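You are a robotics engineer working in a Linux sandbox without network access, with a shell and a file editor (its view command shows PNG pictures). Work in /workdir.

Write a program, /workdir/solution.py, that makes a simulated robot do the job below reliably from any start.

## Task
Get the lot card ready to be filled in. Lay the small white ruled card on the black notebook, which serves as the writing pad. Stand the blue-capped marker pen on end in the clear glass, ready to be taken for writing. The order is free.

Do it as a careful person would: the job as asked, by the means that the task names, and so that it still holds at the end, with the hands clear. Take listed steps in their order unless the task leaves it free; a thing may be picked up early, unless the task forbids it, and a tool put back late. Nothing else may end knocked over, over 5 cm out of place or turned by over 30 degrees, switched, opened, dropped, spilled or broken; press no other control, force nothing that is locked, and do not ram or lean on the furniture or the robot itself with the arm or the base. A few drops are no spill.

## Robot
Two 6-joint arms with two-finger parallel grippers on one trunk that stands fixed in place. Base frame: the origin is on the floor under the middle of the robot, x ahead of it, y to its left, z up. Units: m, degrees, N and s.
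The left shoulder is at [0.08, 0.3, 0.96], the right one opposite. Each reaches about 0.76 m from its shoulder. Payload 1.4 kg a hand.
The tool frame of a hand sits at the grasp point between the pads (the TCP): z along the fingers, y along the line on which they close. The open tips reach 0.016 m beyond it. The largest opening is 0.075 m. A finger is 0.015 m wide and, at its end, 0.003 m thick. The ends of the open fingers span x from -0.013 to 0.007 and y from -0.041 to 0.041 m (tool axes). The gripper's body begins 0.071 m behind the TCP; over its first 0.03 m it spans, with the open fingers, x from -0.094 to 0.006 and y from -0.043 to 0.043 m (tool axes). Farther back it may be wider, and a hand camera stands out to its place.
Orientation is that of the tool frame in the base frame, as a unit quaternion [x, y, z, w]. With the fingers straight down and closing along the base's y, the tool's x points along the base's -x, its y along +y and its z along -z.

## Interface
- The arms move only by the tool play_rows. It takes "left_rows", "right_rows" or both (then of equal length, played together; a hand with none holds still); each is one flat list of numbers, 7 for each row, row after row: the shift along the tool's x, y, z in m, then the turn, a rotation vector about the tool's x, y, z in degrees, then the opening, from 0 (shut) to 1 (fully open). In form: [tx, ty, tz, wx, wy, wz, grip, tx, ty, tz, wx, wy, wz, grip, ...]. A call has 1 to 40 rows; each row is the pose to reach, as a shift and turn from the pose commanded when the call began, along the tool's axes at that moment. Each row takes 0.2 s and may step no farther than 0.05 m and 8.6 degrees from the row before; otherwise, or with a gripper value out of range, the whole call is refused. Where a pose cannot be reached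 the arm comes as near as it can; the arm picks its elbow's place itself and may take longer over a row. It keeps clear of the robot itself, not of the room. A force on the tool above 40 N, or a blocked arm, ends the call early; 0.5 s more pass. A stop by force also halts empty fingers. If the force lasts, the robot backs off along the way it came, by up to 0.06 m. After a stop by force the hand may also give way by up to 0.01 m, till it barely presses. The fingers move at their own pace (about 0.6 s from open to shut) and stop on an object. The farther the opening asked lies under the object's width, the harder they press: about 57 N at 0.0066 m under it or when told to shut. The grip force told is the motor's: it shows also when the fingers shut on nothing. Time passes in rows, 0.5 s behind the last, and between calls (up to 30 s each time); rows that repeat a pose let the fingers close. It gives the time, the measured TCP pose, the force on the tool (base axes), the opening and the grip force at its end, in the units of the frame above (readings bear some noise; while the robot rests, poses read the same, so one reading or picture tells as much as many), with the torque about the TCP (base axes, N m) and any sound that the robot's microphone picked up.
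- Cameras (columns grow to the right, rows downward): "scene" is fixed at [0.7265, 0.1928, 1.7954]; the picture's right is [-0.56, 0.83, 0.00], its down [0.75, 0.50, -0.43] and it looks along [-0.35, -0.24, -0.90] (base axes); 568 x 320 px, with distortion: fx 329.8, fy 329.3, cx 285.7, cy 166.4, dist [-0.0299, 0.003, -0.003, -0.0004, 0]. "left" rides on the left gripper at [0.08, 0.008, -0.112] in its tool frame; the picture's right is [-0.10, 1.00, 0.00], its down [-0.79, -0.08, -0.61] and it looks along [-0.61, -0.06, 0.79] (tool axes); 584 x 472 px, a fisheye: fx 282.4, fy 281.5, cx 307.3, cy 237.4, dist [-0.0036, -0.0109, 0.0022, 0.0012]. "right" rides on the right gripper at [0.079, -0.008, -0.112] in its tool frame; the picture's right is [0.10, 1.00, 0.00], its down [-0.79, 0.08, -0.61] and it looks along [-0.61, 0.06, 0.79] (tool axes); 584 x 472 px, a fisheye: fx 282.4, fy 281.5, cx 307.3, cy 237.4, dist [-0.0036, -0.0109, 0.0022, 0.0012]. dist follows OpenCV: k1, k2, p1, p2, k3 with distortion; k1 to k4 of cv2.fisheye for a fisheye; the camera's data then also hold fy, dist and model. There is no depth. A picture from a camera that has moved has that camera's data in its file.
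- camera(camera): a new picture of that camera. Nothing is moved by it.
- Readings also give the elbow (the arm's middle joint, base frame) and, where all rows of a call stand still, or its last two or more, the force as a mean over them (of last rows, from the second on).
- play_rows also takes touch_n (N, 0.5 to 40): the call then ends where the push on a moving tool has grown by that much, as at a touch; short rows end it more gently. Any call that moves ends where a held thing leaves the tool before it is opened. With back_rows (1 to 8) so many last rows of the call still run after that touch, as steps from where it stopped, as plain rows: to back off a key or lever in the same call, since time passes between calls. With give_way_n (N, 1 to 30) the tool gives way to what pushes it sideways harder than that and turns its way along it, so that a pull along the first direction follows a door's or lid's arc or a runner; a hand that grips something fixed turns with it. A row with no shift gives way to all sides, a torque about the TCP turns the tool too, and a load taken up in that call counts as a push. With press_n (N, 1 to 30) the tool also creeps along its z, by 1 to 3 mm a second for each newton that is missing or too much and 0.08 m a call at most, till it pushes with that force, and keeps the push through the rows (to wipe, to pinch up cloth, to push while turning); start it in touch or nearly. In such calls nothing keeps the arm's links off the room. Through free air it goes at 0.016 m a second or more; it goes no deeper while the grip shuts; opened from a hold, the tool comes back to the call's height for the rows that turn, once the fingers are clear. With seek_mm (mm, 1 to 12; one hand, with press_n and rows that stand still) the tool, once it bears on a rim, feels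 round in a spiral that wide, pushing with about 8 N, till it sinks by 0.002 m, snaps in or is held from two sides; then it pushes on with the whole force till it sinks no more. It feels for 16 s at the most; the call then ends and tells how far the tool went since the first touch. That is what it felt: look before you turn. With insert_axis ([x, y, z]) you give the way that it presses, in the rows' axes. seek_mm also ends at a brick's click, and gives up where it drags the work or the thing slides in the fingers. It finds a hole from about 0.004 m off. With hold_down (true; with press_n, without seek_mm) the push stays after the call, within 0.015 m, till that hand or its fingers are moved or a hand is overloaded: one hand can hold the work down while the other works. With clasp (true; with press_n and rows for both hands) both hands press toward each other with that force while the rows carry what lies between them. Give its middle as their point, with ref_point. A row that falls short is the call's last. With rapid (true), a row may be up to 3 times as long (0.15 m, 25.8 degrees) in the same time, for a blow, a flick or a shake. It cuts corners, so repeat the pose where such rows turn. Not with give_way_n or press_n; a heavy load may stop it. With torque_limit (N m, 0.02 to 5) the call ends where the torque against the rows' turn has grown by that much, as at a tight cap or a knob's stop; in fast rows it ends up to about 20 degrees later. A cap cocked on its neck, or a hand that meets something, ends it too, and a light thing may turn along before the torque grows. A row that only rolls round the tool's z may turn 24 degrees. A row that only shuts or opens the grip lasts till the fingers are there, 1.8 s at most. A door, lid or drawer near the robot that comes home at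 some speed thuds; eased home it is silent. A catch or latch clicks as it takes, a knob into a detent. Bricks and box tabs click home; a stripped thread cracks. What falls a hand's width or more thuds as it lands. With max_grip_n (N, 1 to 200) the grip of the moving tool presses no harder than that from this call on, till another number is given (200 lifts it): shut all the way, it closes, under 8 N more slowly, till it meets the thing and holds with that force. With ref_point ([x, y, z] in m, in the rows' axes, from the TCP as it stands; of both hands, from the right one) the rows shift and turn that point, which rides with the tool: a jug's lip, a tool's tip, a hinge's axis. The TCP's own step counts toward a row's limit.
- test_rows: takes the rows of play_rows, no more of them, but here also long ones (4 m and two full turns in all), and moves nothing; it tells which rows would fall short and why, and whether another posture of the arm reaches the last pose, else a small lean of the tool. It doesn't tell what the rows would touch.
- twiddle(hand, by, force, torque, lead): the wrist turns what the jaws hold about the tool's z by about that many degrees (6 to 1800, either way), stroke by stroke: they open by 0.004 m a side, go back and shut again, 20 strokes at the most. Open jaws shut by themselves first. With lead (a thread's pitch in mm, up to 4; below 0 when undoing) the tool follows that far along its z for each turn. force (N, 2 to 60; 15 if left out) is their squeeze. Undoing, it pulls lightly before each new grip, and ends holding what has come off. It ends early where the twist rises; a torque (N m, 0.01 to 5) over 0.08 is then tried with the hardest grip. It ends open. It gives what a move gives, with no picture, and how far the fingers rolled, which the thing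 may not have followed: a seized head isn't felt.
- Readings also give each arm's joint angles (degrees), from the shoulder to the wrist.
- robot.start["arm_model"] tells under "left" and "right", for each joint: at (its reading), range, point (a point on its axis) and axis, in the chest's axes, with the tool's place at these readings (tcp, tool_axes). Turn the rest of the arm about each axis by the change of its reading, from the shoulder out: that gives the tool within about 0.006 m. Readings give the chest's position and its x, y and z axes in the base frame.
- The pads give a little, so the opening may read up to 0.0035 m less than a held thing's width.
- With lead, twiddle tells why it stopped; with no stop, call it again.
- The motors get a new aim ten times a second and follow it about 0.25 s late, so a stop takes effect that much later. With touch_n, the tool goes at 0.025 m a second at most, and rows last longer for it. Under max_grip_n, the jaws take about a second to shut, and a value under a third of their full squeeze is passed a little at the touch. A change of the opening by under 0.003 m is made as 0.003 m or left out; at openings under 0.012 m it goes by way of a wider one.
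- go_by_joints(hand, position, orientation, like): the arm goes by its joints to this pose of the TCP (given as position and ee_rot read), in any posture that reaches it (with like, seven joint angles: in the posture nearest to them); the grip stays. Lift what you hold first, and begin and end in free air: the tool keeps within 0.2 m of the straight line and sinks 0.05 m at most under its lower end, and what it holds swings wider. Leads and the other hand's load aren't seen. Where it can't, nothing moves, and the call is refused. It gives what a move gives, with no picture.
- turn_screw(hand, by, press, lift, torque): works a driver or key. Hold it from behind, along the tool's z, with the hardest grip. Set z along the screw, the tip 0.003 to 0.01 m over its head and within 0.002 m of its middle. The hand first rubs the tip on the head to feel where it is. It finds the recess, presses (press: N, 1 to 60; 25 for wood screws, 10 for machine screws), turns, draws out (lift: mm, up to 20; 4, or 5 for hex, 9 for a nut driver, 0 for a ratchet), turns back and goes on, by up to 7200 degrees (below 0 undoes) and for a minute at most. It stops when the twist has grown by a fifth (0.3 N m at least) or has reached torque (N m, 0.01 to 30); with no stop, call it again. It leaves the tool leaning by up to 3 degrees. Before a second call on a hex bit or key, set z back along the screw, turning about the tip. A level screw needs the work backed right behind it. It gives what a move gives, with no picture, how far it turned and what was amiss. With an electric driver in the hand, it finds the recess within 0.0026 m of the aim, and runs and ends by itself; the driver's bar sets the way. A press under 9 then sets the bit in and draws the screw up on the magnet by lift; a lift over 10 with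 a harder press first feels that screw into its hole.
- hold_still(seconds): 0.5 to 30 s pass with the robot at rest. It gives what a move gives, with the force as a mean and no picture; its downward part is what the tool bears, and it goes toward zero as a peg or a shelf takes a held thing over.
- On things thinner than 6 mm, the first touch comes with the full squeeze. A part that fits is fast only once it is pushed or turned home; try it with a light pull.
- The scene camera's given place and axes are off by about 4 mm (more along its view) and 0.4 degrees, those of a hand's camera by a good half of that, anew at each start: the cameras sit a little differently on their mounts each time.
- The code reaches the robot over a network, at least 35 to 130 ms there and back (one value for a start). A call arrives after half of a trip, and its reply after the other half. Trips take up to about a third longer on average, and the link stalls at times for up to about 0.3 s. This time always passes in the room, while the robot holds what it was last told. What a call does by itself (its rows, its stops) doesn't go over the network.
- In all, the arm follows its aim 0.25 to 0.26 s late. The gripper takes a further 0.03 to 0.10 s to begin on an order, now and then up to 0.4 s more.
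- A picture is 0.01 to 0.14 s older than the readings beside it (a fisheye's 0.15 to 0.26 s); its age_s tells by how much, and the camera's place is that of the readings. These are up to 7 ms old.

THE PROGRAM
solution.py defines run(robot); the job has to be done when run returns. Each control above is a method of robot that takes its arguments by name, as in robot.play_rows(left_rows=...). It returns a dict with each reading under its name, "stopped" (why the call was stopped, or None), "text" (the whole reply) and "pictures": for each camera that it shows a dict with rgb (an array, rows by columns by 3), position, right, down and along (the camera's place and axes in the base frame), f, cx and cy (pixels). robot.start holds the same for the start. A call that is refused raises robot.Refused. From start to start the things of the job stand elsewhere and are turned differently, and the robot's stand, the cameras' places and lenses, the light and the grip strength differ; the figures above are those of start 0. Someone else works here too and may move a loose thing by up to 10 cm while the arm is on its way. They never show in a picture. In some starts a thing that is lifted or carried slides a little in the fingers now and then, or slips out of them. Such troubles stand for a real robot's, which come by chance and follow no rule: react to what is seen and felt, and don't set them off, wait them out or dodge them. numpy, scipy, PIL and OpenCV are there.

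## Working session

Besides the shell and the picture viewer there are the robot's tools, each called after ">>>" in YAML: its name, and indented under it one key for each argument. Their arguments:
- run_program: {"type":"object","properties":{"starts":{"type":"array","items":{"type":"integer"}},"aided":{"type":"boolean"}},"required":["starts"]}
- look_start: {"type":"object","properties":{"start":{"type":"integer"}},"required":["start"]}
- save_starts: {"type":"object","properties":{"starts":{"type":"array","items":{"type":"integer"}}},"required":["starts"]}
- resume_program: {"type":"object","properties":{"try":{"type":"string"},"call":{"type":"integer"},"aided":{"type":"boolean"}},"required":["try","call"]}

Start 0 reads:
time: 0.0
left_position: [0.3973, 0.2992, 0.8847]
left_ee_rot: [0.002, 1.0, -0.005, 0.001]
left_ft_force: [0.5, 1.4, 0.5]
left_moment: [0.05, -0.01, 0.0]
left_grip_width: 0.075
left_grasp_force: 0.1
left_joint angles: [-0.1, 26.7, 0.0, 93.3, 59.9, 89.5, -0.3]
left_elbow: [0.1989, 0.2998, 1.1962]
right_position: [0.3964, -0.2987, 0.884]
right_ee_rot: [-0.004, 1.0, -0.001, -0.001]
right_ft_force: [0.6, -0.5, 0.2]
right_moment: [0.0, 0.01, 0.04]
right_grip_width: 0.075
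right_grasp_force: 0.1
right_joint angles: [0.3, 26.8, 0.0, 93.4, 60.0, 90.1, -0.2]
right_elbow: [0.1991, -0.299, 1.1958]
chest position: [-0.0, 0.0, 0.96]
chest axes: [[1.0, 0.0, 0.0], [0.0, 1.0, 0.0], [0.0, 0.0, 1.0]]
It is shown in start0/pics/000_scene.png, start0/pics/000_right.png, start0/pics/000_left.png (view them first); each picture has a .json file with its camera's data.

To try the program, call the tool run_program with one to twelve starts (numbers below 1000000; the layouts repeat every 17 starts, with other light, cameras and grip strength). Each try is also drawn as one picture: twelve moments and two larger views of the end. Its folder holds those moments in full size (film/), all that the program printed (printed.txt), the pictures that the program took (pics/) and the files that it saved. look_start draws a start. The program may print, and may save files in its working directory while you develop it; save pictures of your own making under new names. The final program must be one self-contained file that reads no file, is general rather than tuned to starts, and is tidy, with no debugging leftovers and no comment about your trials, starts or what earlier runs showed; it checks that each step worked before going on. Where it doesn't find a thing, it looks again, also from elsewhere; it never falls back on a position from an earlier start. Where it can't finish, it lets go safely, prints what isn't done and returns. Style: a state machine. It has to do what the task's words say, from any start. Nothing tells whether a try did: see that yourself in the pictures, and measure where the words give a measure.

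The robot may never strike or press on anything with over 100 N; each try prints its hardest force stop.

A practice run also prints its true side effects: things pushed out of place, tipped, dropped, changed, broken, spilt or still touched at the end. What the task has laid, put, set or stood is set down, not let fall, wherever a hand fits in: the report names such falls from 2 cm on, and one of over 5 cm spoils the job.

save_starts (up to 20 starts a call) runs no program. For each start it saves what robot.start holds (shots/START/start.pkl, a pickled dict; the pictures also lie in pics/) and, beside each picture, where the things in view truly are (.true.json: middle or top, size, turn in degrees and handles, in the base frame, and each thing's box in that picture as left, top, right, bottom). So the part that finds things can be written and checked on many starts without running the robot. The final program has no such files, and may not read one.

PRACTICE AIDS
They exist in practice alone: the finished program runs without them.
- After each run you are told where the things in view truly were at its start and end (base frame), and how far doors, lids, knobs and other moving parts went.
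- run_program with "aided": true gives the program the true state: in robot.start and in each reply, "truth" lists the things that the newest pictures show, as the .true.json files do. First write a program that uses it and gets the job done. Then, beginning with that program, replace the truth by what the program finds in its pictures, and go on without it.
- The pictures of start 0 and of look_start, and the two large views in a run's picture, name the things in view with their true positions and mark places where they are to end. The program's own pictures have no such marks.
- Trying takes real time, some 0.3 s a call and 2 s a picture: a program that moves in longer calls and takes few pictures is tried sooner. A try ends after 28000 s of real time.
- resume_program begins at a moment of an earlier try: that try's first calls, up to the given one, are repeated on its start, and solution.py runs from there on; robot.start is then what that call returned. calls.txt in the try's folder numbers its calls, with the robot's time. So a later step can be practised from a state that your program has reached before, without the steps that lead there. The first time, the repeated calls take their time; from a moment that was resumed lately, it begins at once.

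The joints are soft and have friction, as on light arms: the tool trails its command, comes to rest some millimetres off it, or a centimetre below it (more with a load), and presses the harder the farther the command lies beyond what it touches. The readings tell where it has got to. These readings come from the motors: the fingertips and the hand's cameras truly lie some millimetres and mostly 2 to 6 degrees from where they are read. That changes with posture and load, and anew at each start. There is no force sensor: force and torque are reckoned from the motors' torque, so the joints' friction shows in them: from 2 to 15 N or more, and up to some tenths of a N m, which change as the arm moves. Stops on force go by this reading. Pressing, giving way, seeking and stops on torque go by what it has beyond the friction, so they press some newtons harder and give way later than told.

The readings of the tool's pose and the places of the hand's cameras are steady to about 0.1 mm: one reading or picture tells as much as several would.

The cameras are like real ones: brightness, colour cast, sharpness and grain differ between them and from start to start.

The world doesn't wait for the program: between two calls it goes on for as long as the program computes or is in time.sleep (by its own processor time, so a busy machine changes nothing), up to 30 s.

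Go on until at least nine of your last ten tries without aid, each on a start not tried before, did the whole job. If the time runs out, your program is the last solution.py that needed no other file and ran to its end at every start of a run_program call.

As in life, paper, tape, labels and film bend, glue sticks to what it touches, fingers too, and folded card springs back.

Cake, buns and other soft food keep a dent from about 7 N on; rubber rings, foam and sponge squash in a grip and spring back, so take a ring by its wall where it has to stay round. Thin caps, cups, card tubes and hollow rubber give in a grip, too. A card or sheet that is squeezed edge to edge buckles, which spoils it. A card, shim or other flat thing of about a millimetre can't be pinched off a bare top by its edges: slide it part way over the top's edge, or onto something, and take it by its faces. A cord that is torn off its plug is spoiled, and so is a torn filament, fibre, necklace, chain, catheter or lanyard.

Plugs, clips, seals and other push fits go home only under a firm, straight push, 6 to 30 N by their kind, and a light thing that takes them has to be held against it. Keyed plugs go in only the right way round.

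```bash
cd /workdir; ls -laR . | head -50; cat start0/pics/*.json; nproc; free -g; python3 -c "import cv2, scipy, numpy; print(cv2.__version__, scipy.__version__, numpy.__version__)"; pip list 2>/dev/null
```

```text
.:
total 16
drwxr-xr-x  4 agent agent 4096 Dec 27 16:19 .
drwxr-xr-x 22 root  root  4096 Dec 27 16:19 ..
drwxr-xr-x  2 agent agent 4096 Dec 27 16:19 pics
drwxr-xr-x  3 agent agent 4096 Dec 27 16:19 start0

./pics:
total 8
drwxr-xr-x 2 agent agent 4096 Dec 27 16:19 .
drwxr-xr-x 4 agent agent 4096 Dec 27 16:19 ..

./start0:
total 12
drwxr-xr-x 3 agent agent 4096 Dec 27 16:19 .
drwxr-xr-x 4 agent agent 4096 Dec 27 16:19 ..
drwxr-xr-x 2 agent agent 4096 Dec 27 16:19 pics

./start0/pics:
total 956
drwxr-xr-x 2 agent agent   4096 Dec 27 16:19 .
drwxr-xr-x 3 agent agent   4096 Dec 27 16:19 ..
-rw-r--r-- 1 agent agent    276 Jan  1  1970 000_left.json
-rw-r--r-- 1 agent agent 315691 Jan  1  1970 000_left.png
-rw-r--r-- 1 agent agent    275 Jan  1  1970 000_right.json
-rw-r--r-- 1 agent agent 371101 Jan  1  1970 000_right.png
-rw-r--r-- 1 agent agent    275 Jan  1  1970 000_scene.json
-rw-r--r-- 1 agent agent 262185 Jan  1  1970 000_scene.png
{"position": [0.317, 0.3087, 0.9965], "right": [0.1012, 0.9948, -0.0076], "down": [0.7858, -0.0753, 0.6139], "along": [0.6102, -0.0681, -0.7894], "f": 282.4, "cx": 307.3, "cy": 237.4, "fy": 281.5, "dist": [-0.0036, -0.0109, 0.0022, 0.0012], "model": "fisheye", "age_s": 0.181}{"position": [0.3161, -0.306, 0.9957], "right": [-0.1062, 0.9943, -0.0009], "down": [0.7877, 0.0847, 0.6101], "along": [0.6068, 0.064, -0.7923], "f": 282.4, "cx": 307.3, "cy": 237.4, "fy": 281.5, "dist": [-0.0036, -0.0109, 0.0022, 0.0012], "model": "fisheye", "age_s": 0.223}{"position": [0.7265, 0.1928, 1.7954], "right": [-0.5563, 0.831, 0.0], "down": [0.7515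, 0.5031, -0.4267], "along": [-0.3546, -0.2374, -0.9044], "f": 329.8, "cx": 285.7, "cy": 166.4, "fy": 329.3, "dist": [-0.0299, 0.003, -0.003, -0.0004, 0], "model": "radial", "age_s": 0.034}2
               total        used        free      shared  buff/cache   available
Mem:               3           0           3           0           0           3
Swap:              0           0           0
4.12.0 1.16.1 2.3.5
```

View /workdir/start0/pics/000_scene.png

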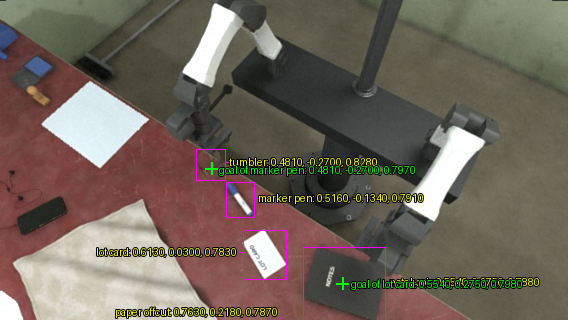

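View /workdir/start0/pics/000_right.png

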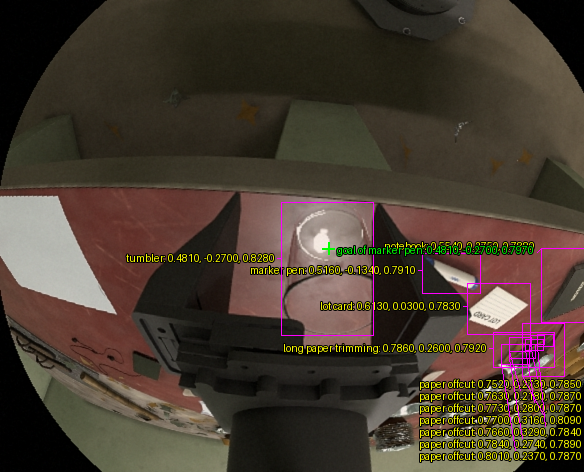

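View /workdir/start0/pics/000_left.png

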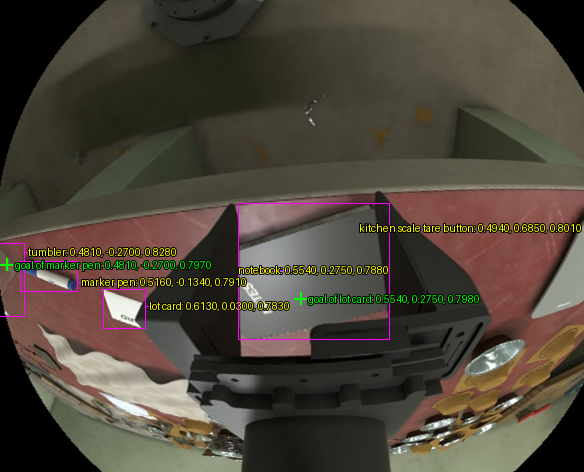

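>>> save_starts:
  starts: [0,1,2,3,4,5,6,7,8,9,10,11,12,13,14,15,16,17,18,19]

```text
shots/0: start.pkl, pics/000_scene.true.json, pics/000_right.true.json, pics/000_left.true.json
shots/1: start.pkl, pics/000_scene.true.json, pics/000_right.true.json, pics/000_left.true.json
shots/2: start.pkl, pics/000_scene.true.json, pics/000_right.true.json, pics/000_left.true.json
shots/3: start.pkl, pics/000_scene.true.json, pics/000_right.true.json, pics/000_left.true.json
shots/4: start.pkl, pics/000_scene.true.json, pics/000_right.true.json, pics/000_left.true.json
shots/5: start.pkl, pics/000_scene.true.json, pics/000_right.true.json, pics/000_left.true.json
shots/6: start.pkl, pics/000_scene.true.json, pics/000_right.true.json, pics/000_left.true.json
shots/7: start.pkl, pics/000_scene.true.json, pics/000_right.true.json, pics/000_left.true.json
shots/8: start.pkl, pics/000_scene.true.json, pics/000_right.true.json, pics/000_left.true.json
shots/9: start.pkl, pics/000_scene.true.json, pics/000_right.true.json, pics/000_left.true.json
shots/10: start.pkl, pics/000_scene.true.json, pics/000_right.true.json, pics/000_left.true.json
shots/11: start.pkl, pics/000_scene.true.json, pics/000_right.true.json, pics/000_left.true.json
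shots/12: start.pkl, pics/000_scene.true.json, pics/000_right.true.json, pics/000_left.true.json
shots/13: start.pkl, pics/000_scene.true.json, pics/000_right.true.json, pics/000_left.true.json
shots/14: start.pkl, pics/000_scene.true.json, pics/000_right.true.json, pics/000_left.true.json
shots/15: start.pkl, pics/000_scene.true.json, pics/000_right.true.json, pics/000_left.true.json
shots/16: start.pkl, pics/000_scene.true.json, pics/000_right.true.json, pics/000_left.true.json
shots/17: start.pkl, pics/000_scene.true.json, pics/000_right.true.json, pics/000_left.true.json
shots/18: start.pkl, pics/000_scene.true.json, pics/000_right.true.json, pics/000_left.true.json
shots/19: start.pkl, pics/000_scene.true.json, pics/000_right.true.json, pics/000_left.true.json
```

```bash
cd /workdir; ls shots/0 shots/0/pics; cat shots/0/pics/000_scene.true.json; echo; cat shots/0/pics/000_left.true.json; echo; python3 -c "
import pickle
d=pickle.load(open('shots/0/start.pkl','rb'))
for k,v in d.items():
    if k=='pictures':
        for c,p in v.items(): print(c,{a:(b if a!='rgb' else b.shape) for a,b in p.items()})
    else: print(k,':',v)
"
```

```text
shots/0:
pics
start.pkl

shots/0/pics:
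000_left.json
000_left.png
000_left.true.json
000_right.json
000_right.png
000_right.true.json
000_scene.json
000_scene.png
000_scene.true.json
{"time_s": 0.0, "things": [{"name": "lot card", "centre": [0.613, 0.03, 0.783], "size": [0.127, 0.076, 0.002], "yaw": -113.0, "tilt": 0, "foot_top_z": [0.782, 0.784], "box": [243, 230, 286, 279]}, {"name": "notebook", "centre": [0.554, 0.275, 0.788], "size": [0.155, 0.21, 0.013], "yaw": -164.0, "tilt": 0, "foot_top_z": [0.782, 0.795], "box": [303, 247, 385, 322]}, {"name": "marker pen", "centre": [0.516, -0.134, 0.791], "size": [0.135, 0.02, 0.018], "yaw": -109.0, "tilt": 0, "foot_top_z": [0.782, 0.8], "box": [226, 182, 254, 217]}, {"name": "tumbler", "centre": [0.481, -0.27, 0.828], "size": [0.08, 0.078, 0.092], "yaw": 128.0, "tilt": 0, "foot_top_z": [0.782, 0.874], "box": [196, 149, 225, 180]}, {"name": "paper offcut", "centre": [0.752, 0.273, 0.785], "size": [0.052, 0.025, 0.007], "yaw": -90.0, "tilt": 2, "foot_top_z": [0.781, 0.789]}, {"name": "paper offcut", "centre": [0.763, 0.218, 0.787], "size": [0.048, 0.047, 0.01], "yaw": -89.0, "tilt": 3, "foot_top_z": [0.78, 0.794], "box": [284, 325, 296, 334]}, {"name": "paper offcut", "centre": [0.773, 0.28, 0.787], "size": [0.057, 0.046, 0.009], "yaw": -90.0, "tilt": 9, "foot_top_z": [0.778, 0.796]}, {"name": "paper offcut", "centre": [0.77, 0.316, 0.809], "size": [0.061, 0.162, 0.019], "yaw": -99.0, "tilt": 66, "foot_top_z": [0.776, 0.843]}, {"name": "paper offcut", "centre": [0.766, 0.329, 0.784], "size": [0.075, 0.049, 0.007], "yaw": -90.0, "tilt": 6, "foot_top_z": [0.776, 0.792]}, {"name": "long paper trimming", "centre": [0.786, 0.26, 0.792], "corners": [[0.86, 0.21, 0.785], [0.729, 0.325, 0.789], [0.718, 0.316, 0.79], [0.855, 0.202, 0.786]], "top_z": 0.796, "own_corners": [[0.718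, 0.316, 0.79], [0.75, 0.27, 0.796], [0.86, 0.21, 0.785], [0.729, 0.325, 0.789]], "lies_open": 1.0}, {"name": "paper offcut", "centre": [0.784, 0.274, 0.789], "size": [0.065, 0.093, 0.008], "yaw": -89.0, "tilt": 9, "foot_top_z": [0.777, 0.802]}, {"name": "kitchen scale tare button", "centre": [0.494, 0.685, 0.801], "handles": [[0.494, 0.685, 0.803]], "moves": "slides", "axis": [0.0, 0.0, -1.0], "now": -0.0, "shut_open": [0.0, 0.002]}, {"name": "paper offcut", "centre": [0.801, 0.237, 0.787], "size": [0.07, 0.073, 0.006], "yaw": -90.0, "tilt": 6, "foot_top_z": [0.779, 0.795]}]}
{"time_s": 0.0, "things": [{"name": "lot card", "centre": [0.613, 0.03, 0.783], "size": [0.127, 0.076, 0.002], "yaw": -113.0, "tilt": 0, "foot_top_z": [0.782, 0.784], "box": [103, 289, 145, 328]}, {"name": "notebook", "centre": [0.554, 0.275, 0.788], "size": [0.155, 0.21, 0.013], "yaw": -164.0, "tilt": 0, "foot_top_z": [0.782, 0.795], "box": [238, 203, 389, 339]}, {"name": "marker pen", "centre": [0.516, -0.134, 0.791], "size": [0.135, 0.02, 0.018], "yaw": -109.0, "tilt": 0, "foot_top_z": [0.782, 0.8], "box": [20, 261, 77, 291]}, {"name": "tumbler", "centre": [0.481, -0.27, 0.828], "size": [0.08, 0.078, 0.092], "yaw": 128.0, "tilt": 0, "foot_top_z": [0.782, 0.874], "box": [-8, 243, 24, 316]}, {"name": "paper offcut", "centre": [0.752, 0.273, 0.785], "size": [0.052, 0.025, 0.007], "yaw": -90.0, "tilt": 2, "foot_top_z": [0.781, 0.789]}, {"name": "paper offcut", "centre": [0.763, 0.218, 0.787], "size": [0.048, 0.047, 0.01], "yaw": -89.0, "tilt": 3, "foot_top_z": [0.78, 0.794]}, {"name": "paper offcut", "centre": [0.773, 0.28, 0.787], "size": [0.057, 0.046, 0.009], "yaw": -90.0, "tilt": 9, "foot_top_z": [0.778, 0.796]}, {"name": "paper offcut", "centre": [0.77, 0.316, 0.809], "size": [0.061, 0.162, 0.019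], "yaw": -99.0, "tilt": 66, "foot_top_z": [0.776, 0.843]}, {"name": "paper offcut", "centre": [0.766, 0.329, 0.784], "size": [0.075, 0.049, 0.007], "yaw": -90.0, "tilt": 6, "foot_top_z": [0.776, 0.792]}, {"name": "long paper trimming", "centre": [0.786, 0.26, 0.792], "corners": [[0.86, 0.21, 0.785], [0.729, 0.325, 0.789], [0.718, 0.316, 0.79], [0.855, 0.202, 0.786]], "top_z": 0.796, "own_corners": [[0.718, 0.316, 0.79], [0.75, 0.27, 0.796], [0.86, 0.21, 0.785], [0.729, 0.325, 0.789]], "lies_open": 1.0}, {"name": "paper offcut", "centre": [0.784, 0.274, 0.789], "size": [0.065, 0.093, 0.008], "yaw": -89.0, "tilt": 9, "foot_top_z": [0.777, 0.802]}, {"name": "kitchen scale tare button", "centre": [0.494, 0.685, 0.801], "handles": [[0.494, 0.685, 0.803]], "moves": "slides", "axis": [0.0, 0.0, -1.0], "now": -0.0, "shut_open": [0.0, 0.002], "box": [587, 223, 596, 235]}, {"name": "paper offcut", "centre": [0.801, 0.237, 0.787], "size": [0.07, 0.073, 0.006], "yaw": -90.0, "tilt": 6, "foot_top_z": [0.779, 0.795]}]}
stopped : None
text : time: 0.0
left_position: [0.3973, 0.2992, 0.8847]
left_ee_rot: [0.002, 1.0, -0.005, 0.001]
left_ft_force: [0.5, 1.4, 0.5]
left_moment: [0.05, -0.01, 0.0]
left_grip_width: 0.075
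left_grasp_force: 0.1
left_joint angles: [-0.1, 26.7, 0.0, 93.3, 59.9, 89.5, -0.3]
left_elbow: [0.1989, 0.2998, 1.1962]
right_position: [0.3964, -0.2987, 0.884]
right_ee_rot: [-0.004, 1.0, -0.001, -0.001]
right_ft_force: [0.6, -0.5, 0.2]
right_moment: [0.0, 0.01, 0.04]
right_grip_width: 0.075
right_grasp_force: 0.1
right_joint angles: [0.3, 26.8, 0.0, 93.4, 60.0, 90.1, -0.2]
right_elbow: [0.1991, -0.299, 1.1958]
chest position: [-0.0, 0.0, 0.96]
chest axes: [[1.0, 0.0, 0.0], [0.0, 1.0, 0.0], [0.0, 0.0, 1.0]]
time : 0.0
left_position : [0.3973, 0.2992, 0.8847]
left_ee_rot : [0.002, 1.0, -0.005, 0.001]
left_ft_force : [0.5, 1.4, 0.5]
left_moment : [0.05, -0.01, 0.0]
left_grip_width : 0.075
left_grasp_force : 0.1
left_joint angles : [-0.1, 26.7, 0.0, 93.3, 59.9, 89.5, -0.3]
left_elbow : [0.1989, 0.2998, 1.1962]
right_position : [0.3964, -0.2987, 0.884]
right_ee_rot : [-0.004, 1.0, -0.001, -0.001]
right_ft_force : [0.6, -0.5, 0.2]
right_moment : [0.0, 0.01, 0.04]
right_grip_width : 0.075
right_grasp_force : 0.1
right_joint angles : [0.3, 26.8, 0.0, 93.4, 60.0, 90.1, -0.2]
right_elbow : [0.1991, -0.299, 1.1958]
chest position : [-0.0, 0.0, 0.96]
chest axes : [[1.0, 0.0, 0.0], [0.0, 1.0, 0.0], [0.0, 0.0, 1.0]]
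scene {'position': array([0.7265, 0.1928, 1.7954]), 'right': array([-0.5563,  0.831 ,  0.    ]), 'down': array([ 0.7515,  0.5031, -0.4267]), 'along': array([-0.3546, -0.2374, -0.9044]), 'f': 329.8, 'cx': 285.7, 'cy': 166.4, 'fy': 329.3, 'dist': array([-0.0299,  0.003 , -0.003 , -0.0004,  0.    ]), 'model': 'radial', 'age_s': 0.034, 'rgb': (320, 568, 3)}
right {'position': array([ 0.3161, -0.306 ,  0.9957]), 'right': array([-1.062e-01,  9.943e-01, -9.000e-04]), 'down': array([0.7877, 0.0847, 0.6101]), 'along': array([ 0.6068,  0.064 , -0.7923]), 'f': 282.4, 'cx': 307.3, 'cy': 237.4, 'fy': 281.5, 'dist': array([-0.0036, -0.0109,  0.0022,  0.0012]), 'model': 'fisheye', 'age_s': 0.223, 'rgb': (472, 584, 3)}
left {'position': array([0.317 , 0.3087, 0.9965]), 'right': array([ 0.1012,  0.9948, -0.0076]), 'down': array([ 0.7858, -0.0753,  0.6139]), 'along': array([ 0.6102, -0.0681, -0.7894]), 'f': 282.4, 'cx': 307.3, 'cy': 237.4, 'fy': 281.5, 'dist': array([-0.0036, -0.0109,  0.0022,  0.0012]), 'model': 'fisheye', 'age_s': 0.181, 'rgb': (472, 584, 3)}
arm_model : {'left': {'at': [-0.08, 26.75, 0.0, 93.28, 59.9, 89.55, -0.3], 'range': [[-148.0, 173.0], [-88.0, 118.0], [0.0, 0.0], [2.0, 175.0], [-88.0, 88.0], [2.0, 178.0], [-118.0, 118.0]], 'point': [[0.06, 0.3, -0.0409], [0.08, 0.3, 0.0], [0.08, 0.3, 0.0], [0.1988, 0.3002, 0.2357], [0.441, 0.3005, 0.1651], [0.4806, 0.3006, 0.0911], [0.4411, 0.3003, 0.0558]], 'axis': [[0.0, 0.0, -1.0], [-0.0014, 1.0, 0.0], [0.0, 0.0, 0.0], [-0.0014, 1.0, 0.0], [-0.0014, 1.0, 0.0], [1.0, 0.0014, 0.0012], [-0.0013, 0.0079, 1.0]], 'slides': [False, False, False, False, False, False, False], 'tcp': [0.3973, 0.2994, -0.0753], 'tool_axes': [[-1.0, 0.0038, -0.0013], [0.0038, 1.0, -0.0079], [0.0013, -0.0079, -1.0]]}, 'right': {'at': [0.29, 26.8, 0.0, 93.39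, 59.95, 90.07, -0.22], 'range': [[-148.0, 173.0], [-88.0, 118.0], [0.0, 0.0], [2.0, 175.0], [-88.0, 88.0], [2.0, 178.0], [-118.0, 118.0]], 'point': [[0.06, -0.3, -0.0409], [0.08, -0.2999, 0.0], [0.08, -0.2999, 0.0], [0.199, -0.2993, 0.2356], [0.441, -0.2981, 0.1643], [0.4803, -0.2979, 0.0902], [0.4407, -0.2981, 0.055]], 'axis': [[0.0, 0.0, 1.0], [-0.005, 1.0, 0.0], [0.0, 0.0, 0.0], [-0.005, 1.0, 0.0], [-0.005, 1.0, 0.0], [-1.0, -0.005, 0.0025], [-0.0025, -0.0012, -1.0]], 'slides': [False, False, False, False, False, False, False], 'tcp': [0.3964, -0.2987, -0.0759], 'tool_axes': [[-1.0, -0.0089, 0.0025], [-0.0089, 1.0, -0.0012], [-0.0025, -0.0012, -1.0]]}}
```

```bash
cd /workdir; mkdir -p v; python3 -c "
import pickle, numpy as np, cv2
ims=[]
for s in range(20):
    d=pickle.load(open(f'shots/{s}/start.pkl','rb'))
    im=d['pictures']['scene']['rgb'][:,:,::-1].copy()
    print(s, im.shape, d['pictures']['scene']['position'], d['pictures']['scene']['f'], d['left_position'], d['right_position'], d['chest position'])
    im=cv2.resize(im,(568,320))
    cv2.putText(im,str(s),(5,20),0,0.7,(0,255,255),2)
    ims.append(im)
for k in range(2):
    g=ims[k*9:k*9+9]
    cv2.imwrite(f'v/m{k}.png',np.vstack([np.hstack(g[i*3:i*3+3]) for i in range(3)]))
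"
```

```text
0 (320, 568, 3) [0.7265 0.1928 1.7954] 329.8 [0.3973, 0.2992, 0.8847] [0.3964, -0.2987, 0.884] [-0.0, 0.0, 0.96]
1 (320, 568, 3) [ 0.5242 -0.0082  1.8261] 427.5 [0.3976, 0.2977, 0.8849] [0.3973, -0.3014, 0.8843] [-0.0001, -0.0, 0.9601]
2 (320, 568, 3) [0.7923 0.2737 1.8718] 395.6 [0.3967, 0.3, 0.8854] [0.3968, -0.2996, 0.8843] [0.0, -0.0001, 0.9602]
3 (320, 568, 3) [ 0.6223 -0.3893  2.1882] 398.5 [0.3931, 0.3005, 0.8906] [0.3967, -0.3027, 0.8843] [-0.0001, -0.0002, 0.96]
4 (320, 568, 3) [ 0.7388 -0.0128  2.2788] 427.5 [0.3979, 0.3008, 0.8857] [0.3972, -0.3022, 0.8844] [-0.0, 0.0, 0.9601]
5 (320, 568, 3) [ 0.3225 -0.2571  1.8544] 427.5 [0.3981, 0.2997, 0.8859] [0.3942, -0.3002, 0.8848] [0.0, 0.0, 0.9601]
6 (320, 568, 3) [0.1864 0.1096 1.7902] 362.0 [0.3977, 0.298, 0.8855] [0.3979, -0.2993, 0.8847] [-0.0001, 0.0001, 0.9599]
7 (320, 568, 3) [0.401  0.0118 1.8761] 283.0 [0.398, 0.2994, 0.8856] [0.3968, -0.2992, 0.8844] [-0.0002, 0.0001, 0.9601]
8 (320, 568, 3) [0.7374 0.0137 1.8135] 387.7 [0.396, 0.2982, 0.8875] [0.3973, -0.3032, 0.8848] [0.0, 0.0, 0.9599]
9 (320, 568, 3) [ 0.4714 -0.0518  1.8752] 427.5 [0.398, 0.2975, 0.8856] [0.3936, -0.3024, 0.8843] [0.0, 0.0, 0.9602]
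10 (320, 568, 3) [ 0.6027 -0.4896  2.1388] 408.9 [0.3976, 0.2972, 0.8852] [0.3992, -0.3028, 0.885] [-0.0001, -0.0, 0.96]
11 (320, 568, 3) [0.4843 0.286  1.8938] 279.9 [0.3961, 0.2996, 0.8878] [0.3977, -0.3029, 0.8846] [-0.0001, -0.0, 0.9601]
12 (320, 568, 3) [0.6137 0.0354 1.8459] 334.2 [0.3973, 0.2997, 0.8849] [0.397, -0.3024, 0.8825] [0.0001, 0.0002, 0.9599]
13 (320, 568, 3) [0.4638 0.3258 2.2296] 379.8 [0.3939, 0.3022, 0.8893] [0.3968, -0.2993, 0.8844] [-0.0001, -0.0001, 0.96]
14 (320, 568, 3) [ 0.5227 -0.1797  1.833 ] 334.4 [0.3967, 0.2997, 0.8849] [0.3969, -0.3033, 0.8843] [0.0, -0.0, 0.96]
15 (320, 568, 3) [0.6611 0.0041 2.2167] 427.5 [0.3973, 0.2997, 0.8854] [0.3974, -0.3026, 0.8845] [0.0002, 0.0, 0.96]
16 (320, 568, 3) [ 0.4908 -0.2029  1.8911] 282.2 [0.3964, 0.2998, 0.8846] [0.3989, -0.298, 0.8841] [0.0, -0.0001, 0.9598]
17 (320, 568, 3) [0.3357 0.1198 1.8435] 369.7 [0.3969, 0.3005, 0.8846] [0.3962, -0.3007, 0.8844] [0.0001, -0.0, 0.96]
18 (320, 568, 3) [0.3129 0.1952 1.7984] 324.8 [0.3976, 0.2999, 0.8853] [0.3973, -0.2996, 0.8843] [-0.0001, 0.0001, 0.9598]
19 (320, 568, 3) [0.4722 0.1662 1.9434] 262.0 [0.3966, 0.3001, 0.8852] [0.3969, -0.2995, 0.8846] [0.0001, 0.0, 0.9601]
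```

View /workdir/v/m0.png

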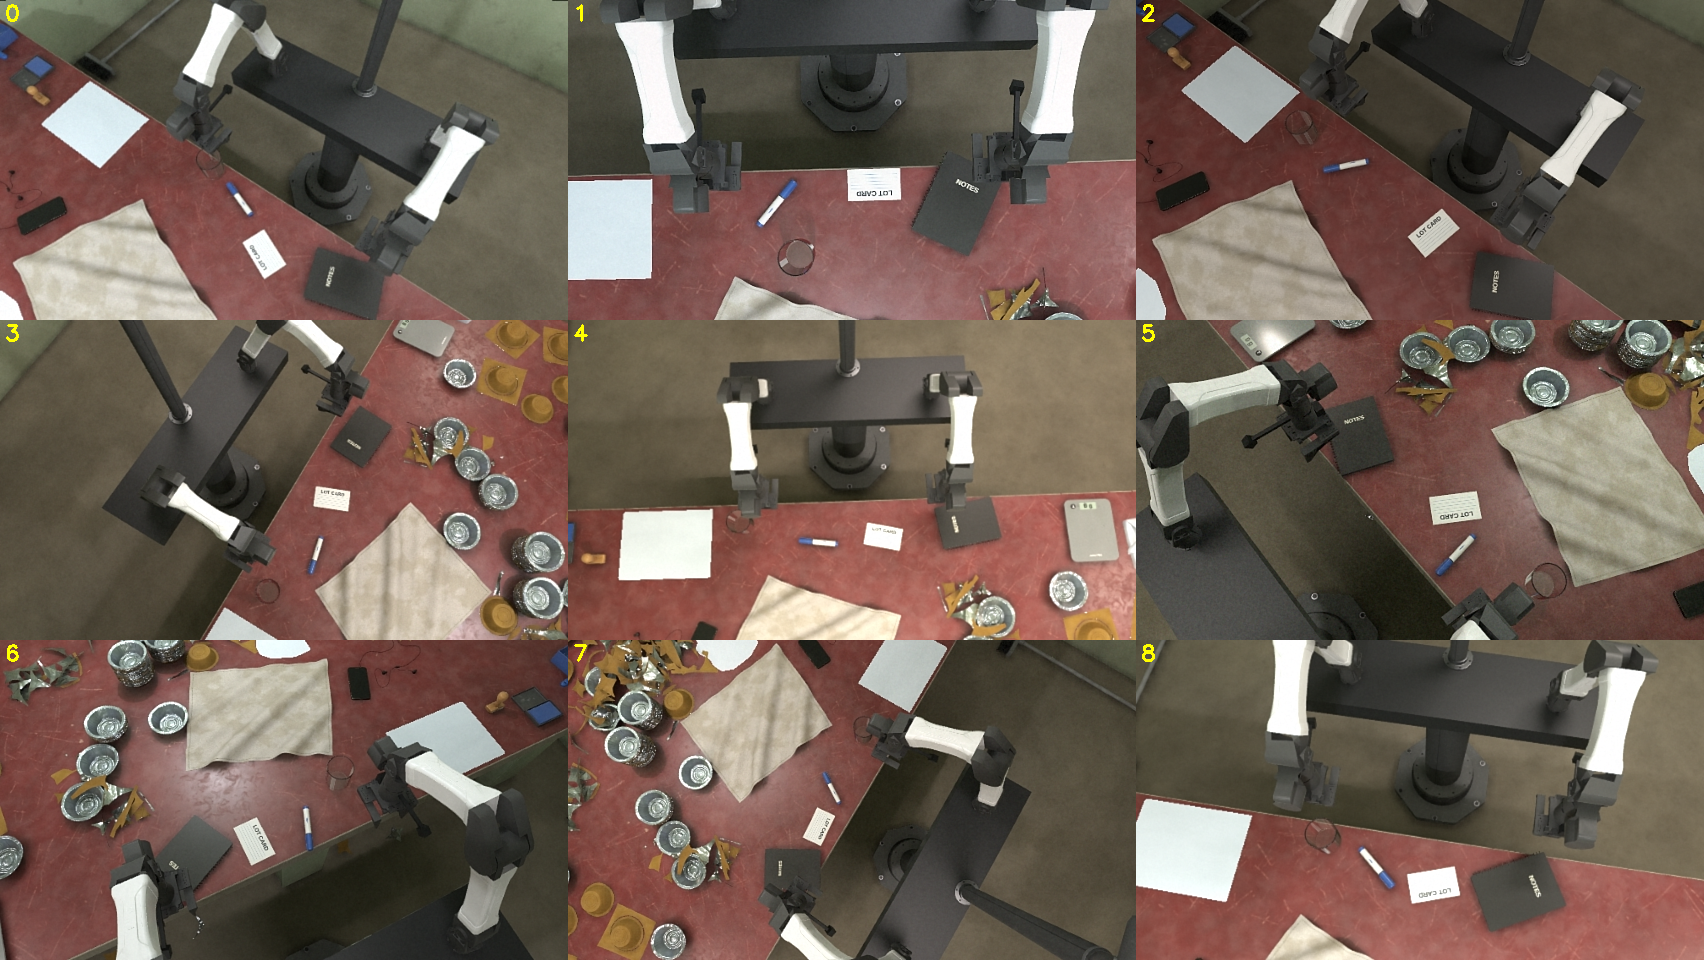

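View /workdir/v/m1.png

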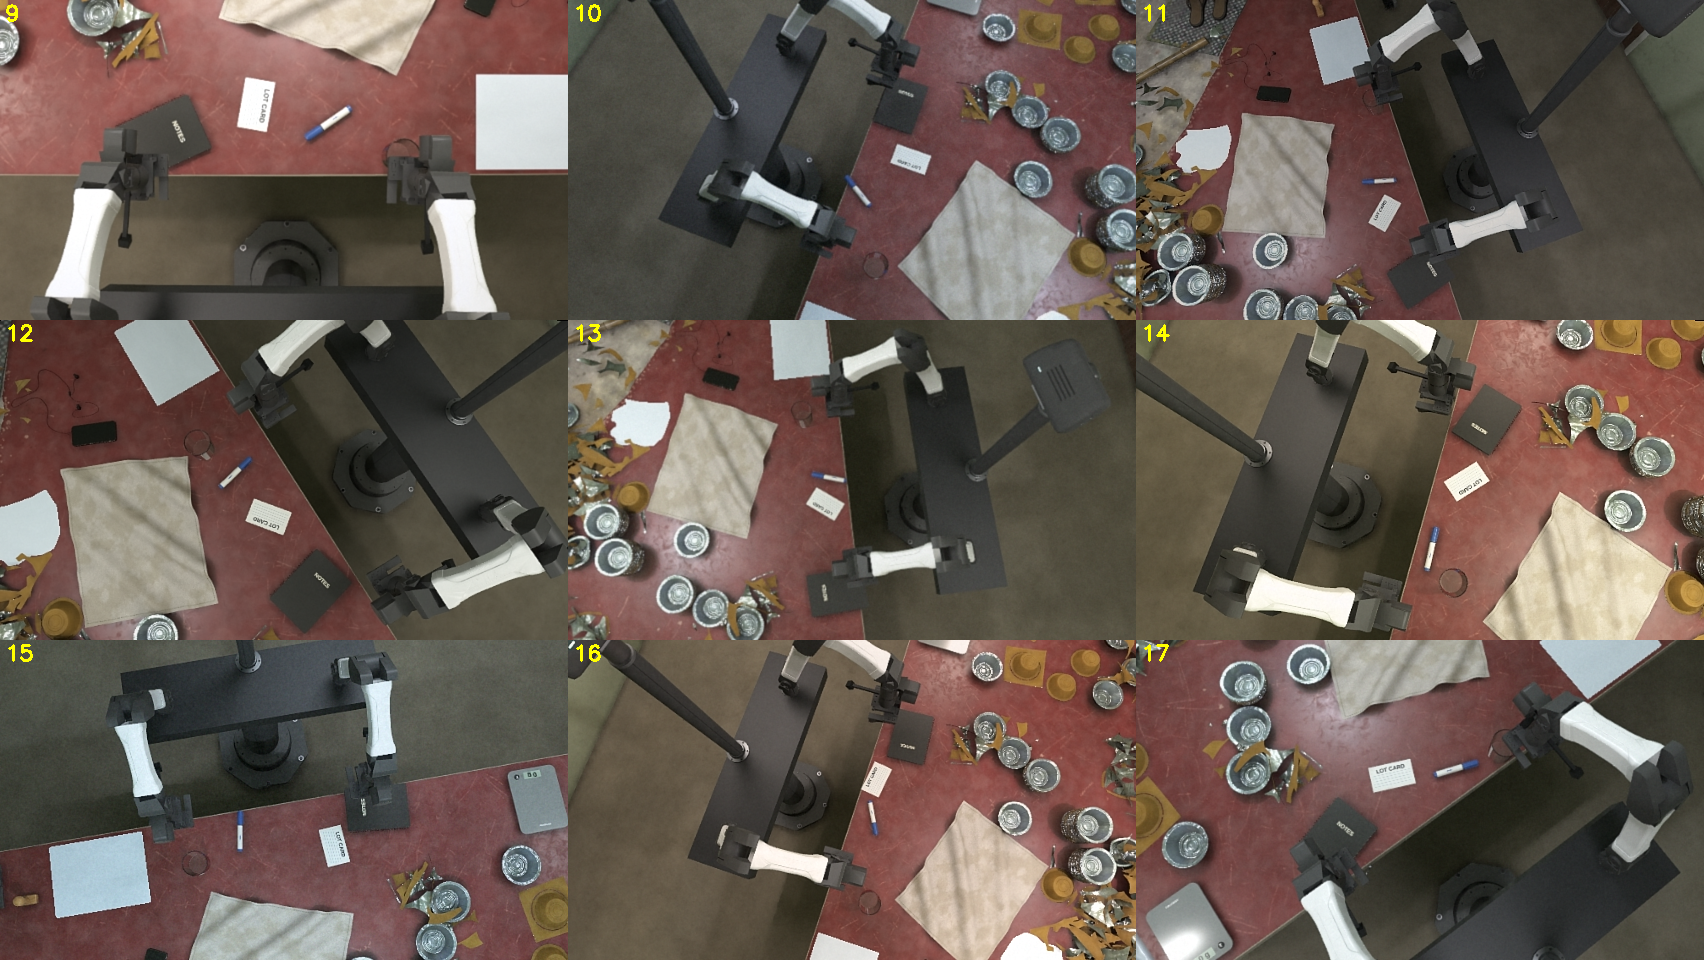

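```bash
cd /workdir; python3 -c "
import json
for s in range(20):
    t=json.load(open(f'shots/{s}/pics/000_scene.true.json'))['things']
    print(s)
    for o in t:
        if o['name'] in ('lot card','notebook','marker pen','tumbler'): print('   ',o['name'],o['centre'],o.get('size'),o.get('yaw'),o.get('tilt'),o.get('foot_top_z'))
    print('    others',set(o['name'] for o in t)-{'lot card','notebook','marker pen','tumbler'})
"
```

```text
0
    lot card [0.613, 0.03, 0.783] [0.127, 0.076, 0.002] -113.0 0 [0.782, 0.784]
    notebook [0.554, 0.275, 0.788] [0.155, 0.21, 0.013] -164.0 0 [0.782, 0.795]
    marker pen [0.516, -0.134, 0.791] [0.135, 0.02, 0.018] -109.0 0 [0.782, 0.8]
    tumbler [0.481, -0.27, 0.828] [0.08, 0.078, 0.092] 128.0 0 [0.782, 0.874]
    others {'paper offcut', 'kitchen scale tare button', 'long paper trimming'}
1
    lot card [0.483, 0.039, 0.783] [0.127, 0.076, 0.002] -90.0 0 [0.782, 0.784]
    notebook [0.532, 0.235, 0.788] [0.155, 0.21, 0.013] 63.0 0 [0.782, 0.795]
    marker pen [0.522, -0.194, 0.791] [0.135, 0.02, 0.018] 140.0 0 [0.782, 0.8]
    tumbler [0.642, -0.141, 0.828] [0.08, 0.078, 0.092] -91.0 0 [0.782, 0.874]
    others {'paper offcut', 'large carrier bag', 'long paper trimming'}
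2
    lot card [0.56, 0.13, 0.783] [0.127, 0.076, 0.002] 168.0 0 [0.782, 0.784]
    notebook [0.552, 0.385, 0.788] [0.155, 0.21, 0.013] -153.0 0 [0.782, 0.795]
    marker pen [0.559, -0.2, 0.791] [0.135, 0.02, 0.018] -39.0 0 [0.782, 0.8]
    tumbler [0.56, -0.365, 0.828] [0.08, 0.078, 0.092] -72.0 0 [0.782, 0.874]
    others {'paper offcut', 'large carrier bag', 'long paper trimming'}
3
    lot card [0.588, 0.018, 0.783] [0.127, 0.076, 0.002] 21.0 0 [0.782, 0.784]
    notebook [0.57, 0.29, 0.788] [0.155, 0.21, 0.013] 174.0 0 [0.782, 0.795]
    marker pen [0.635, -0.192, 0.791] [0.135, 0.02, 0.018] -78.0 0 [0.782, 0.8]
    tumbler [0.559, -0.382, 0.828] [0.08, 0.078, 0.092] -100.0 0 [0.782, 0.874]
    others {'paper offcut', 'large carrier bag', 'long paper trimming'}
4
    lot card [0.573, 0.104, 0.783] [0.127, 0.076, 0.002] 77.0 0 [0.782, 0.784]
    notebook [0.539, 0.405, 0.788] [0.155, 0.21, 0.013] -171.0 0 [0.782, 0.795]
    marker pen [0.584, -0.124, 0.791] [0.135, 0.02, 0.018] -97.0 0 [0.782, 0.8]
    tumbler [0.515, -0.385, 0.828] [0.08, 0.078, 0.092] -62.0 0 [0.782, 0.874]
    others {'paper offcut', 'large carrier bag', 'long paper trimming'}
5
    lot card [0.611, -0.053, 0.783] [0.127, 0.076, 0.002] 146.0 0 [0.782, 0.784]
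    notebook [0.548, 0.281, 0.788] [0.155, 0.21, 0.013] -23.0 0 [0.782, 0.795]
    marker pen [0.527, -0.145, 0.791] [0.135, 0.02, 0.018] -175.0 0 [0.782, 0.8]
    tumbler [0.631, -0.337, 0.828] [0.08, 0.078, 0.092] -127.0 0 [0.782, 0.874]
    others {'paper offcut', 'kitchen scale tare button', 'long paper trimming'}
6
    lot card [0.535, 0.047, 0.783] [0.127, 0.076, 0.002] -179.0 0 [0.782, 0.784]
    notebook [0.566, 0.231, 0.788] [0.155, 0.21, 0.013] 28.0 0 [0.782, 0.795]
    marker pen [0.501, -0.11, 0.791] [0.135, 0.02, 0.018] 159.0 0 [0.782, 0.8]
    tumbler [0.602, -0.264, 0.828] [0.08, 0.078, 0.092] 170.0 0 [0.782, 0.874]
    others {'paper offcut', 'large carrier bag', 'long paper trimming'}
7
    lot card [0.53, 0.071, 0.783] [0.127, 0.076, 0.002] 95.0 0 [0.782, 0.784]
    notebook [0.531, 0.262, 0.788] [0.155, 0.21, 0.013] -60.0 0 [0.782, 0.795]
    marker pen [0.563, -0.082, 0.791] [0.135, 0.02, 0.018] -32.0 0 [0.782, 0.8]
    tumbler [0.567, -0.326, 0.828] [0.08, 0.078, 0.092] -134.0 0 [0.782, 0.874]
    others {'paper offcut', 'large carrier bag', 'long paper trimming'}
8
    lot card [0.614, 0.027, 0.783] [0.127, 0.076, 0.002] -72.0 0 [0.782, 0.784]
    notebook [0.594, 0.245, 0.788] [0.155, 0.21, 0.013] 27.0 0 [0.782, 0.795]
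    marker pen [0.594, -0.129, 0.791] [0.135, 0.02, 0.018] 50.0 0 [0.782, 0.8]
    tumbler [0.542, -0.272, 0.828] [0.08, 0.078, 0.092] -140.0 0 [0.782, 0.874]
    others {'paper offcut', 'large carrier bag'}
9
    lot card [0.622, 0.055, 0.783] [0.127, 0.076, 0.002] 170.0 0 [0.782, 0.784]
    notebook [0.54, 0.295, 0.788] [0.155, 0.21, 0.013] -156.0 0 [0.782, 0.795]
    marker pen [0.574, -0.126, 0.791] [0.135, 0.02, 0.018] 125.0 0 [0.782, 0.8]
    tumbler [0.49, -0.295, 0.828] [0.08, 0.078, 0.092] -132.0 0 [0.782, 0.874]
    others {'paper offcut', 'large carrier bag', 'long paper trimming'}
10
    lot card [0.622, 0.073, 0.783] [0.127, 0.076, 0.002] 179.0 0 [0.782, 0.784]
    notebook [0.52, 0.27, 0.788] [0.155, 0.21, 0.013] -1.0 0 [0.782, 0.795]
    marker pen [0.486, -0.104, 0.791] [0.135, 0.02, 0.018] 148.0 0 [0.782, 0.8]
    tumbler [0.623, -0.33, 0.828] [0.08, 0.078, 0.092] -153.0 0 [0.782, 0.874]
    others {'paper offcut', 'large carrier bag', 'long paper trimming'}
11
    lot card [0.595, 0.131, 0.783] [0.127, 0.076, 0.002] -137.0 0 [0.782, 0.784]
    notebook [0.534, 0.393, 0.788] [0.155, 0.21, 0.013] 104.0 0 [0.782, 0.795]
    marker pen [0.579, 0.001, 0.791] [0.135, 0.02, 0.018] -15.0 0 [0.782, 0.8]
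    tumbler [0.504, -0.316, 0.828] [0.08, 0.078, 0.092] 48.0 0 [0.782, 0.874]
    others {'paper offcut', 'large carrier bag', 'long paper trimming'}
12
    lot card [0.624, -0.043, 0.783] [0.127, 0.076, 0.002] -52.0 0 [0.782, 0.784]
    notebook [0.634, 0.215, 0.788] [0.155, 0.21, 0.013] 104.0 0 [0.782, 0.795]
    marker pen [0.639, -0.217, 0.791] [0.135, 0.02, 0.018] -167.0 0 [0.782, 0.8]
    tumbler [0.687, -0.338, 0.828] [0.08, 0.078, 0.092] -14.0 0 [0.782, 0.874]
    others {'paper offcut', 'long paper trimming'}
13
    lot card [0.534, 0.05, 0.783] [0.127, 0.076, 0.002] -37.0 0 [0.782, 0.784]
    notebook [0.522, 0.384, 0.788] [0.155, 0.21, 0.013] -87.0 0 [0.782, 0.795]
    marker pen [0.509, -0.053, 0.791] [0.135, 0.02, 0.018] -18.0 0 [0.782, 0.8]
    tumbler [0.586, -0.307, 0.828] [0.08, 0.078, 0.092] -11.0 0 [0.782, 0.874]
    others {'paper offcut', 'large carrier bag', 'long paper trimming'}
14
    lot card [0.595, 0.105, 0.783] [0.127, 0.076, 0.002] -132.0 0 [0.782, 0.784]
    notebook [0.612, 0.33, 0.788] [0.155, 0.21, 0.013] 161.0 0 [0.782, 0.795]
    marker pen [0.542, -0.132, 0.791] [0.135, 0.02, 0.018] 93.0 0 [0.782, 0.8]
    tumbler [0.623, -0.21, 0.828] [0.08, 0.078, 0.092] 126.0 0 [0.782, 0.874]
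    others {'paper offcut', 'large carrier bag'}
15
    lot card [0.614, 0.179, 0.783] [0.127, 0.076, 0.002] 4.0 0 [0.782, 0.784]
    notebook [0.514, 0.345, 0.788] [0.155, 0.21, 0.013] 174.0 0 [0.782, 0.795]
    marker pen [0.512, -0.122, 0.791] [0.135, 0.02, 0.018] 171.0 0 [0.782, 0.8]
    tumbler [0.596, -0.272, 0.828] [0.08, 0.078, 0.092] 10.0 0 [0.782, 0.874]
    others {'paper offcut', 'large carrier bag', 'long paper trimming'}
16
    lot card [0.488, 0.077, 0.783] [0.127, 0.076, 0.002] 82.0 0 [0.782, 0.784]
    notebook [0.57, 0.288, 0.788] [0.155, 0.21, 0.013] -176.0 0 [0.782, 0.795]
    marker pen [0.519, -0.077, 0.791] [0.135, 0.02, 0.018] -62.0 0 [0.782, 0.8]
    tumbler [0.597, -0.375, 0.828] [0.08, 0.078, 0.092] 10.0 0 [0.782, 0.874]
    others {'paper offcut', 'long paper trimming'}
17
    lot card [0.613, 0.03, 0.783] [0.127, 0.076, 0.002] -113.0 0 [0.782, 0.784]
    notebook [0.554, 0.275, 0.788] [0.155, 0.21, 0.013] -164.0 0 [0.782, 0.795]
    marker pen [0.516, -0.134, 0.791] [0.135, 0.02, 0.018] -109.0 0 [0.782, 0.8]
    tumbler [0.481, -0.27, 0.828] [0.08, 0.078, 0.092] 128.0 0 [0.782, 0.874]
    others {'paper offcut', 'kitchen scale tare button', 'long paper trimming'}
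18
    lot card [0.483, 0.039, 0.783] [0.127, 0.076, 0.002] -90.0 0 [0.782, 0.784]
    notebook [0.532, 0.235, 0.788] [0.155, 0.21, 0.013] 63.0 0 [0.782, 0.795]
    marker pen [0.522, -0.194, 0.791] [0.135, 0.02, 0.018] 140.0 0 [0.782, 0.8]
    tumbler [0.642, -0.141, 0.828] [0.08, 0.078, 0.092] -91.0 0 [0.782, 0.874]
    others {'paper offcut', 'large carrier bag', 'long paper trimming'}
19
    lot card [0.56, 0.13, 0.783] [0.127, 0.076, 0.002] 168.0 0 [0.782, 0.784]
    notebook [0.552, 0.385, 0.788] [0.155, 0.21, 0.013] -153.0 0 [0.782, 0.795]
    marker pen [0.559, -0.2, 0.791] [0.135, 0.02, 0.018] -39.0 0 [0.782, 0.8]
    tumbler [0.56, -0.365, 0.828] [0.08, 0.078, 0.092] -72.0 0 [0.782, 0.874]
    others {'paper offcut', 'large carrier bag', 'long paper trimming'}
```

```bash
cd /workdir; mkdir -p dev; cat > dev/lib.py <<'EOF'
import numpy as np, cv2, json, pickle
from scipy.spatial.transform import Rotation as Rot
class Cam:
    def __init__(s,p):
        s.rgb=p.get('rgb'); s.p=np.array(p['position'],float)
        R=np.array([p['right'],p['down'],p['along']],float).T
        u,_,vt=np.linalg.svd(R); s.R=u@vt
        s.fx=p['f']; s.fy=p.get('fy',p['f']); s.cx=p['cx']; s.cy=p['cy']; s.d=np.array(p['dist'],float); s.fish=p['model']=='fisheye'
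    def proj(s,P):
        q=(np.asarray(P,float)-s.p)@s.R
        x,y,z=q[...,0],q[...,1],q[...,2]
        if s.fish:
            r=np.hypot(x,y)+1e-12; t=np.arctan2(r,z); t2=t*t
            td=t*(1+t2*(s.d[0]+t2*(s.d[1]+t2*(s.d[2]+t2*s.d[3]))))
            a,b=x*td/r,y*td/r
        else:
            x,y=x/z,y/z; r2=x*x+y*y; k=1+r2*(s.d[0]+r2*(s.d[1]+r2*s.d[4]))
            a=x*k+2*s.d[2]*x*y+s.d[3]*(r2+2*x*x); b=y*k+s.d[2]*(r2+2*y*y)+2*s.d[3]*x*y
        return np.stack([s.fx*a+s.cx,s.fy*b+s.cy],-1)
    def ortho(s,z,x0,x1,y0,y1,res):
        xs=np.arange(x1,x0,-res); ys=np.arange(y1,y0,-res)
        X,Y=np.meshgrid(xs,ys,indexing='ij')
        uv=s.proj(np.stack([X,Y,np.full_like(X,z)],-1)).astype(np.float32)
        return cv2.remap(s.rgb,uv[...,0],uv[...,1],cv2.INTER_CUBIC)
def load(s):
    d=pickle.load(open(f'/workdir/shots/{s}/start.pkl','rb'))
    t={}
    for c in ('scene','left','right'):
        t[c]={o['name']:o for o in json.load(open(f'/workdir/shots/{s}/pics/000_{c}.true.json'))['things']}
    return d,t
def loadpic(path):
    p=json.load(open(path[:-4]+'.json')); p['rgb']=cv2.imread(path)[:,:,::-1].copy(); return p
def corners(o,top=True):
    c=np.array(o['centre']); sx,sy,sz=o['size']; a=np.radians(o['yaw'])
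    u=np.array([np.cos(a),np.sin(a),0]); v=np.array([-np.sin(a),np.cos(a),0])
    return np.array([c+i*sx/2*u+j*sy/2*v+[0,0,(sz/2 if top else -sz/2)] for i,j in ((1,1),(1,-1),(-1,-1),(-1,1))])
def drawtruth(cam,things,im,k=1):
    def pl(P,col):
        P=np.concatenate([np.linspace(P[i],P[(i+1)%len(P)],6) for i in range(len(P))])
        cv2.polylines(im,[((cam.proj(P)+.5)*k*16-8).astype(np.int32)],True,col,1,cv2.LINE_AA,4)
    for n in ('lot card','notebook','marker pen'):
        if n in things: pl(corners(things[n]),(0,255,0))
    if 'tumbler' in things:
        c=np.array(things['tumbler']['centre']); a=np.linspace(0,2*np.pi,24,endpoint=False)
        pl(c+np.stack([.039*np.cos(a),.039*np.sin(a),0*a+.046],1),(0,255,0))
EOF
python3 -c "
import sys; sys.path.insert(0,'dev')
from lib import *
rows=[]
for s in (0,1,6):
    d,t=load(s); r=[]
    for c in ('left','right'):
        cam=Cam(d['pictures'][c]); im=cam.rgb[:,:,::-1].copy(); drawtruth(cam,t['scene'],im); r.append(im); print(s,c,im.shape,cam.fx,cam.cx,cam.cy)
    rows.append(np.vstack(r))
cv2.imwrite('v/a.png',np.hstack(rows))
"
```

```text
0 left (472, 584, 3) 282.4 307.3 237.4
0 right (472, 584, 3) 282.4 307.3 237.4
1 left (472, 584, 3) 282.4 307.3 237.4
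1 right (472, 584, 3) 282.4 307.3 237.4
6 left (472, 584, 3) 282.4 307.3 237.4
6 right (472, 584, 3) 282.4 307.3 237.4
```

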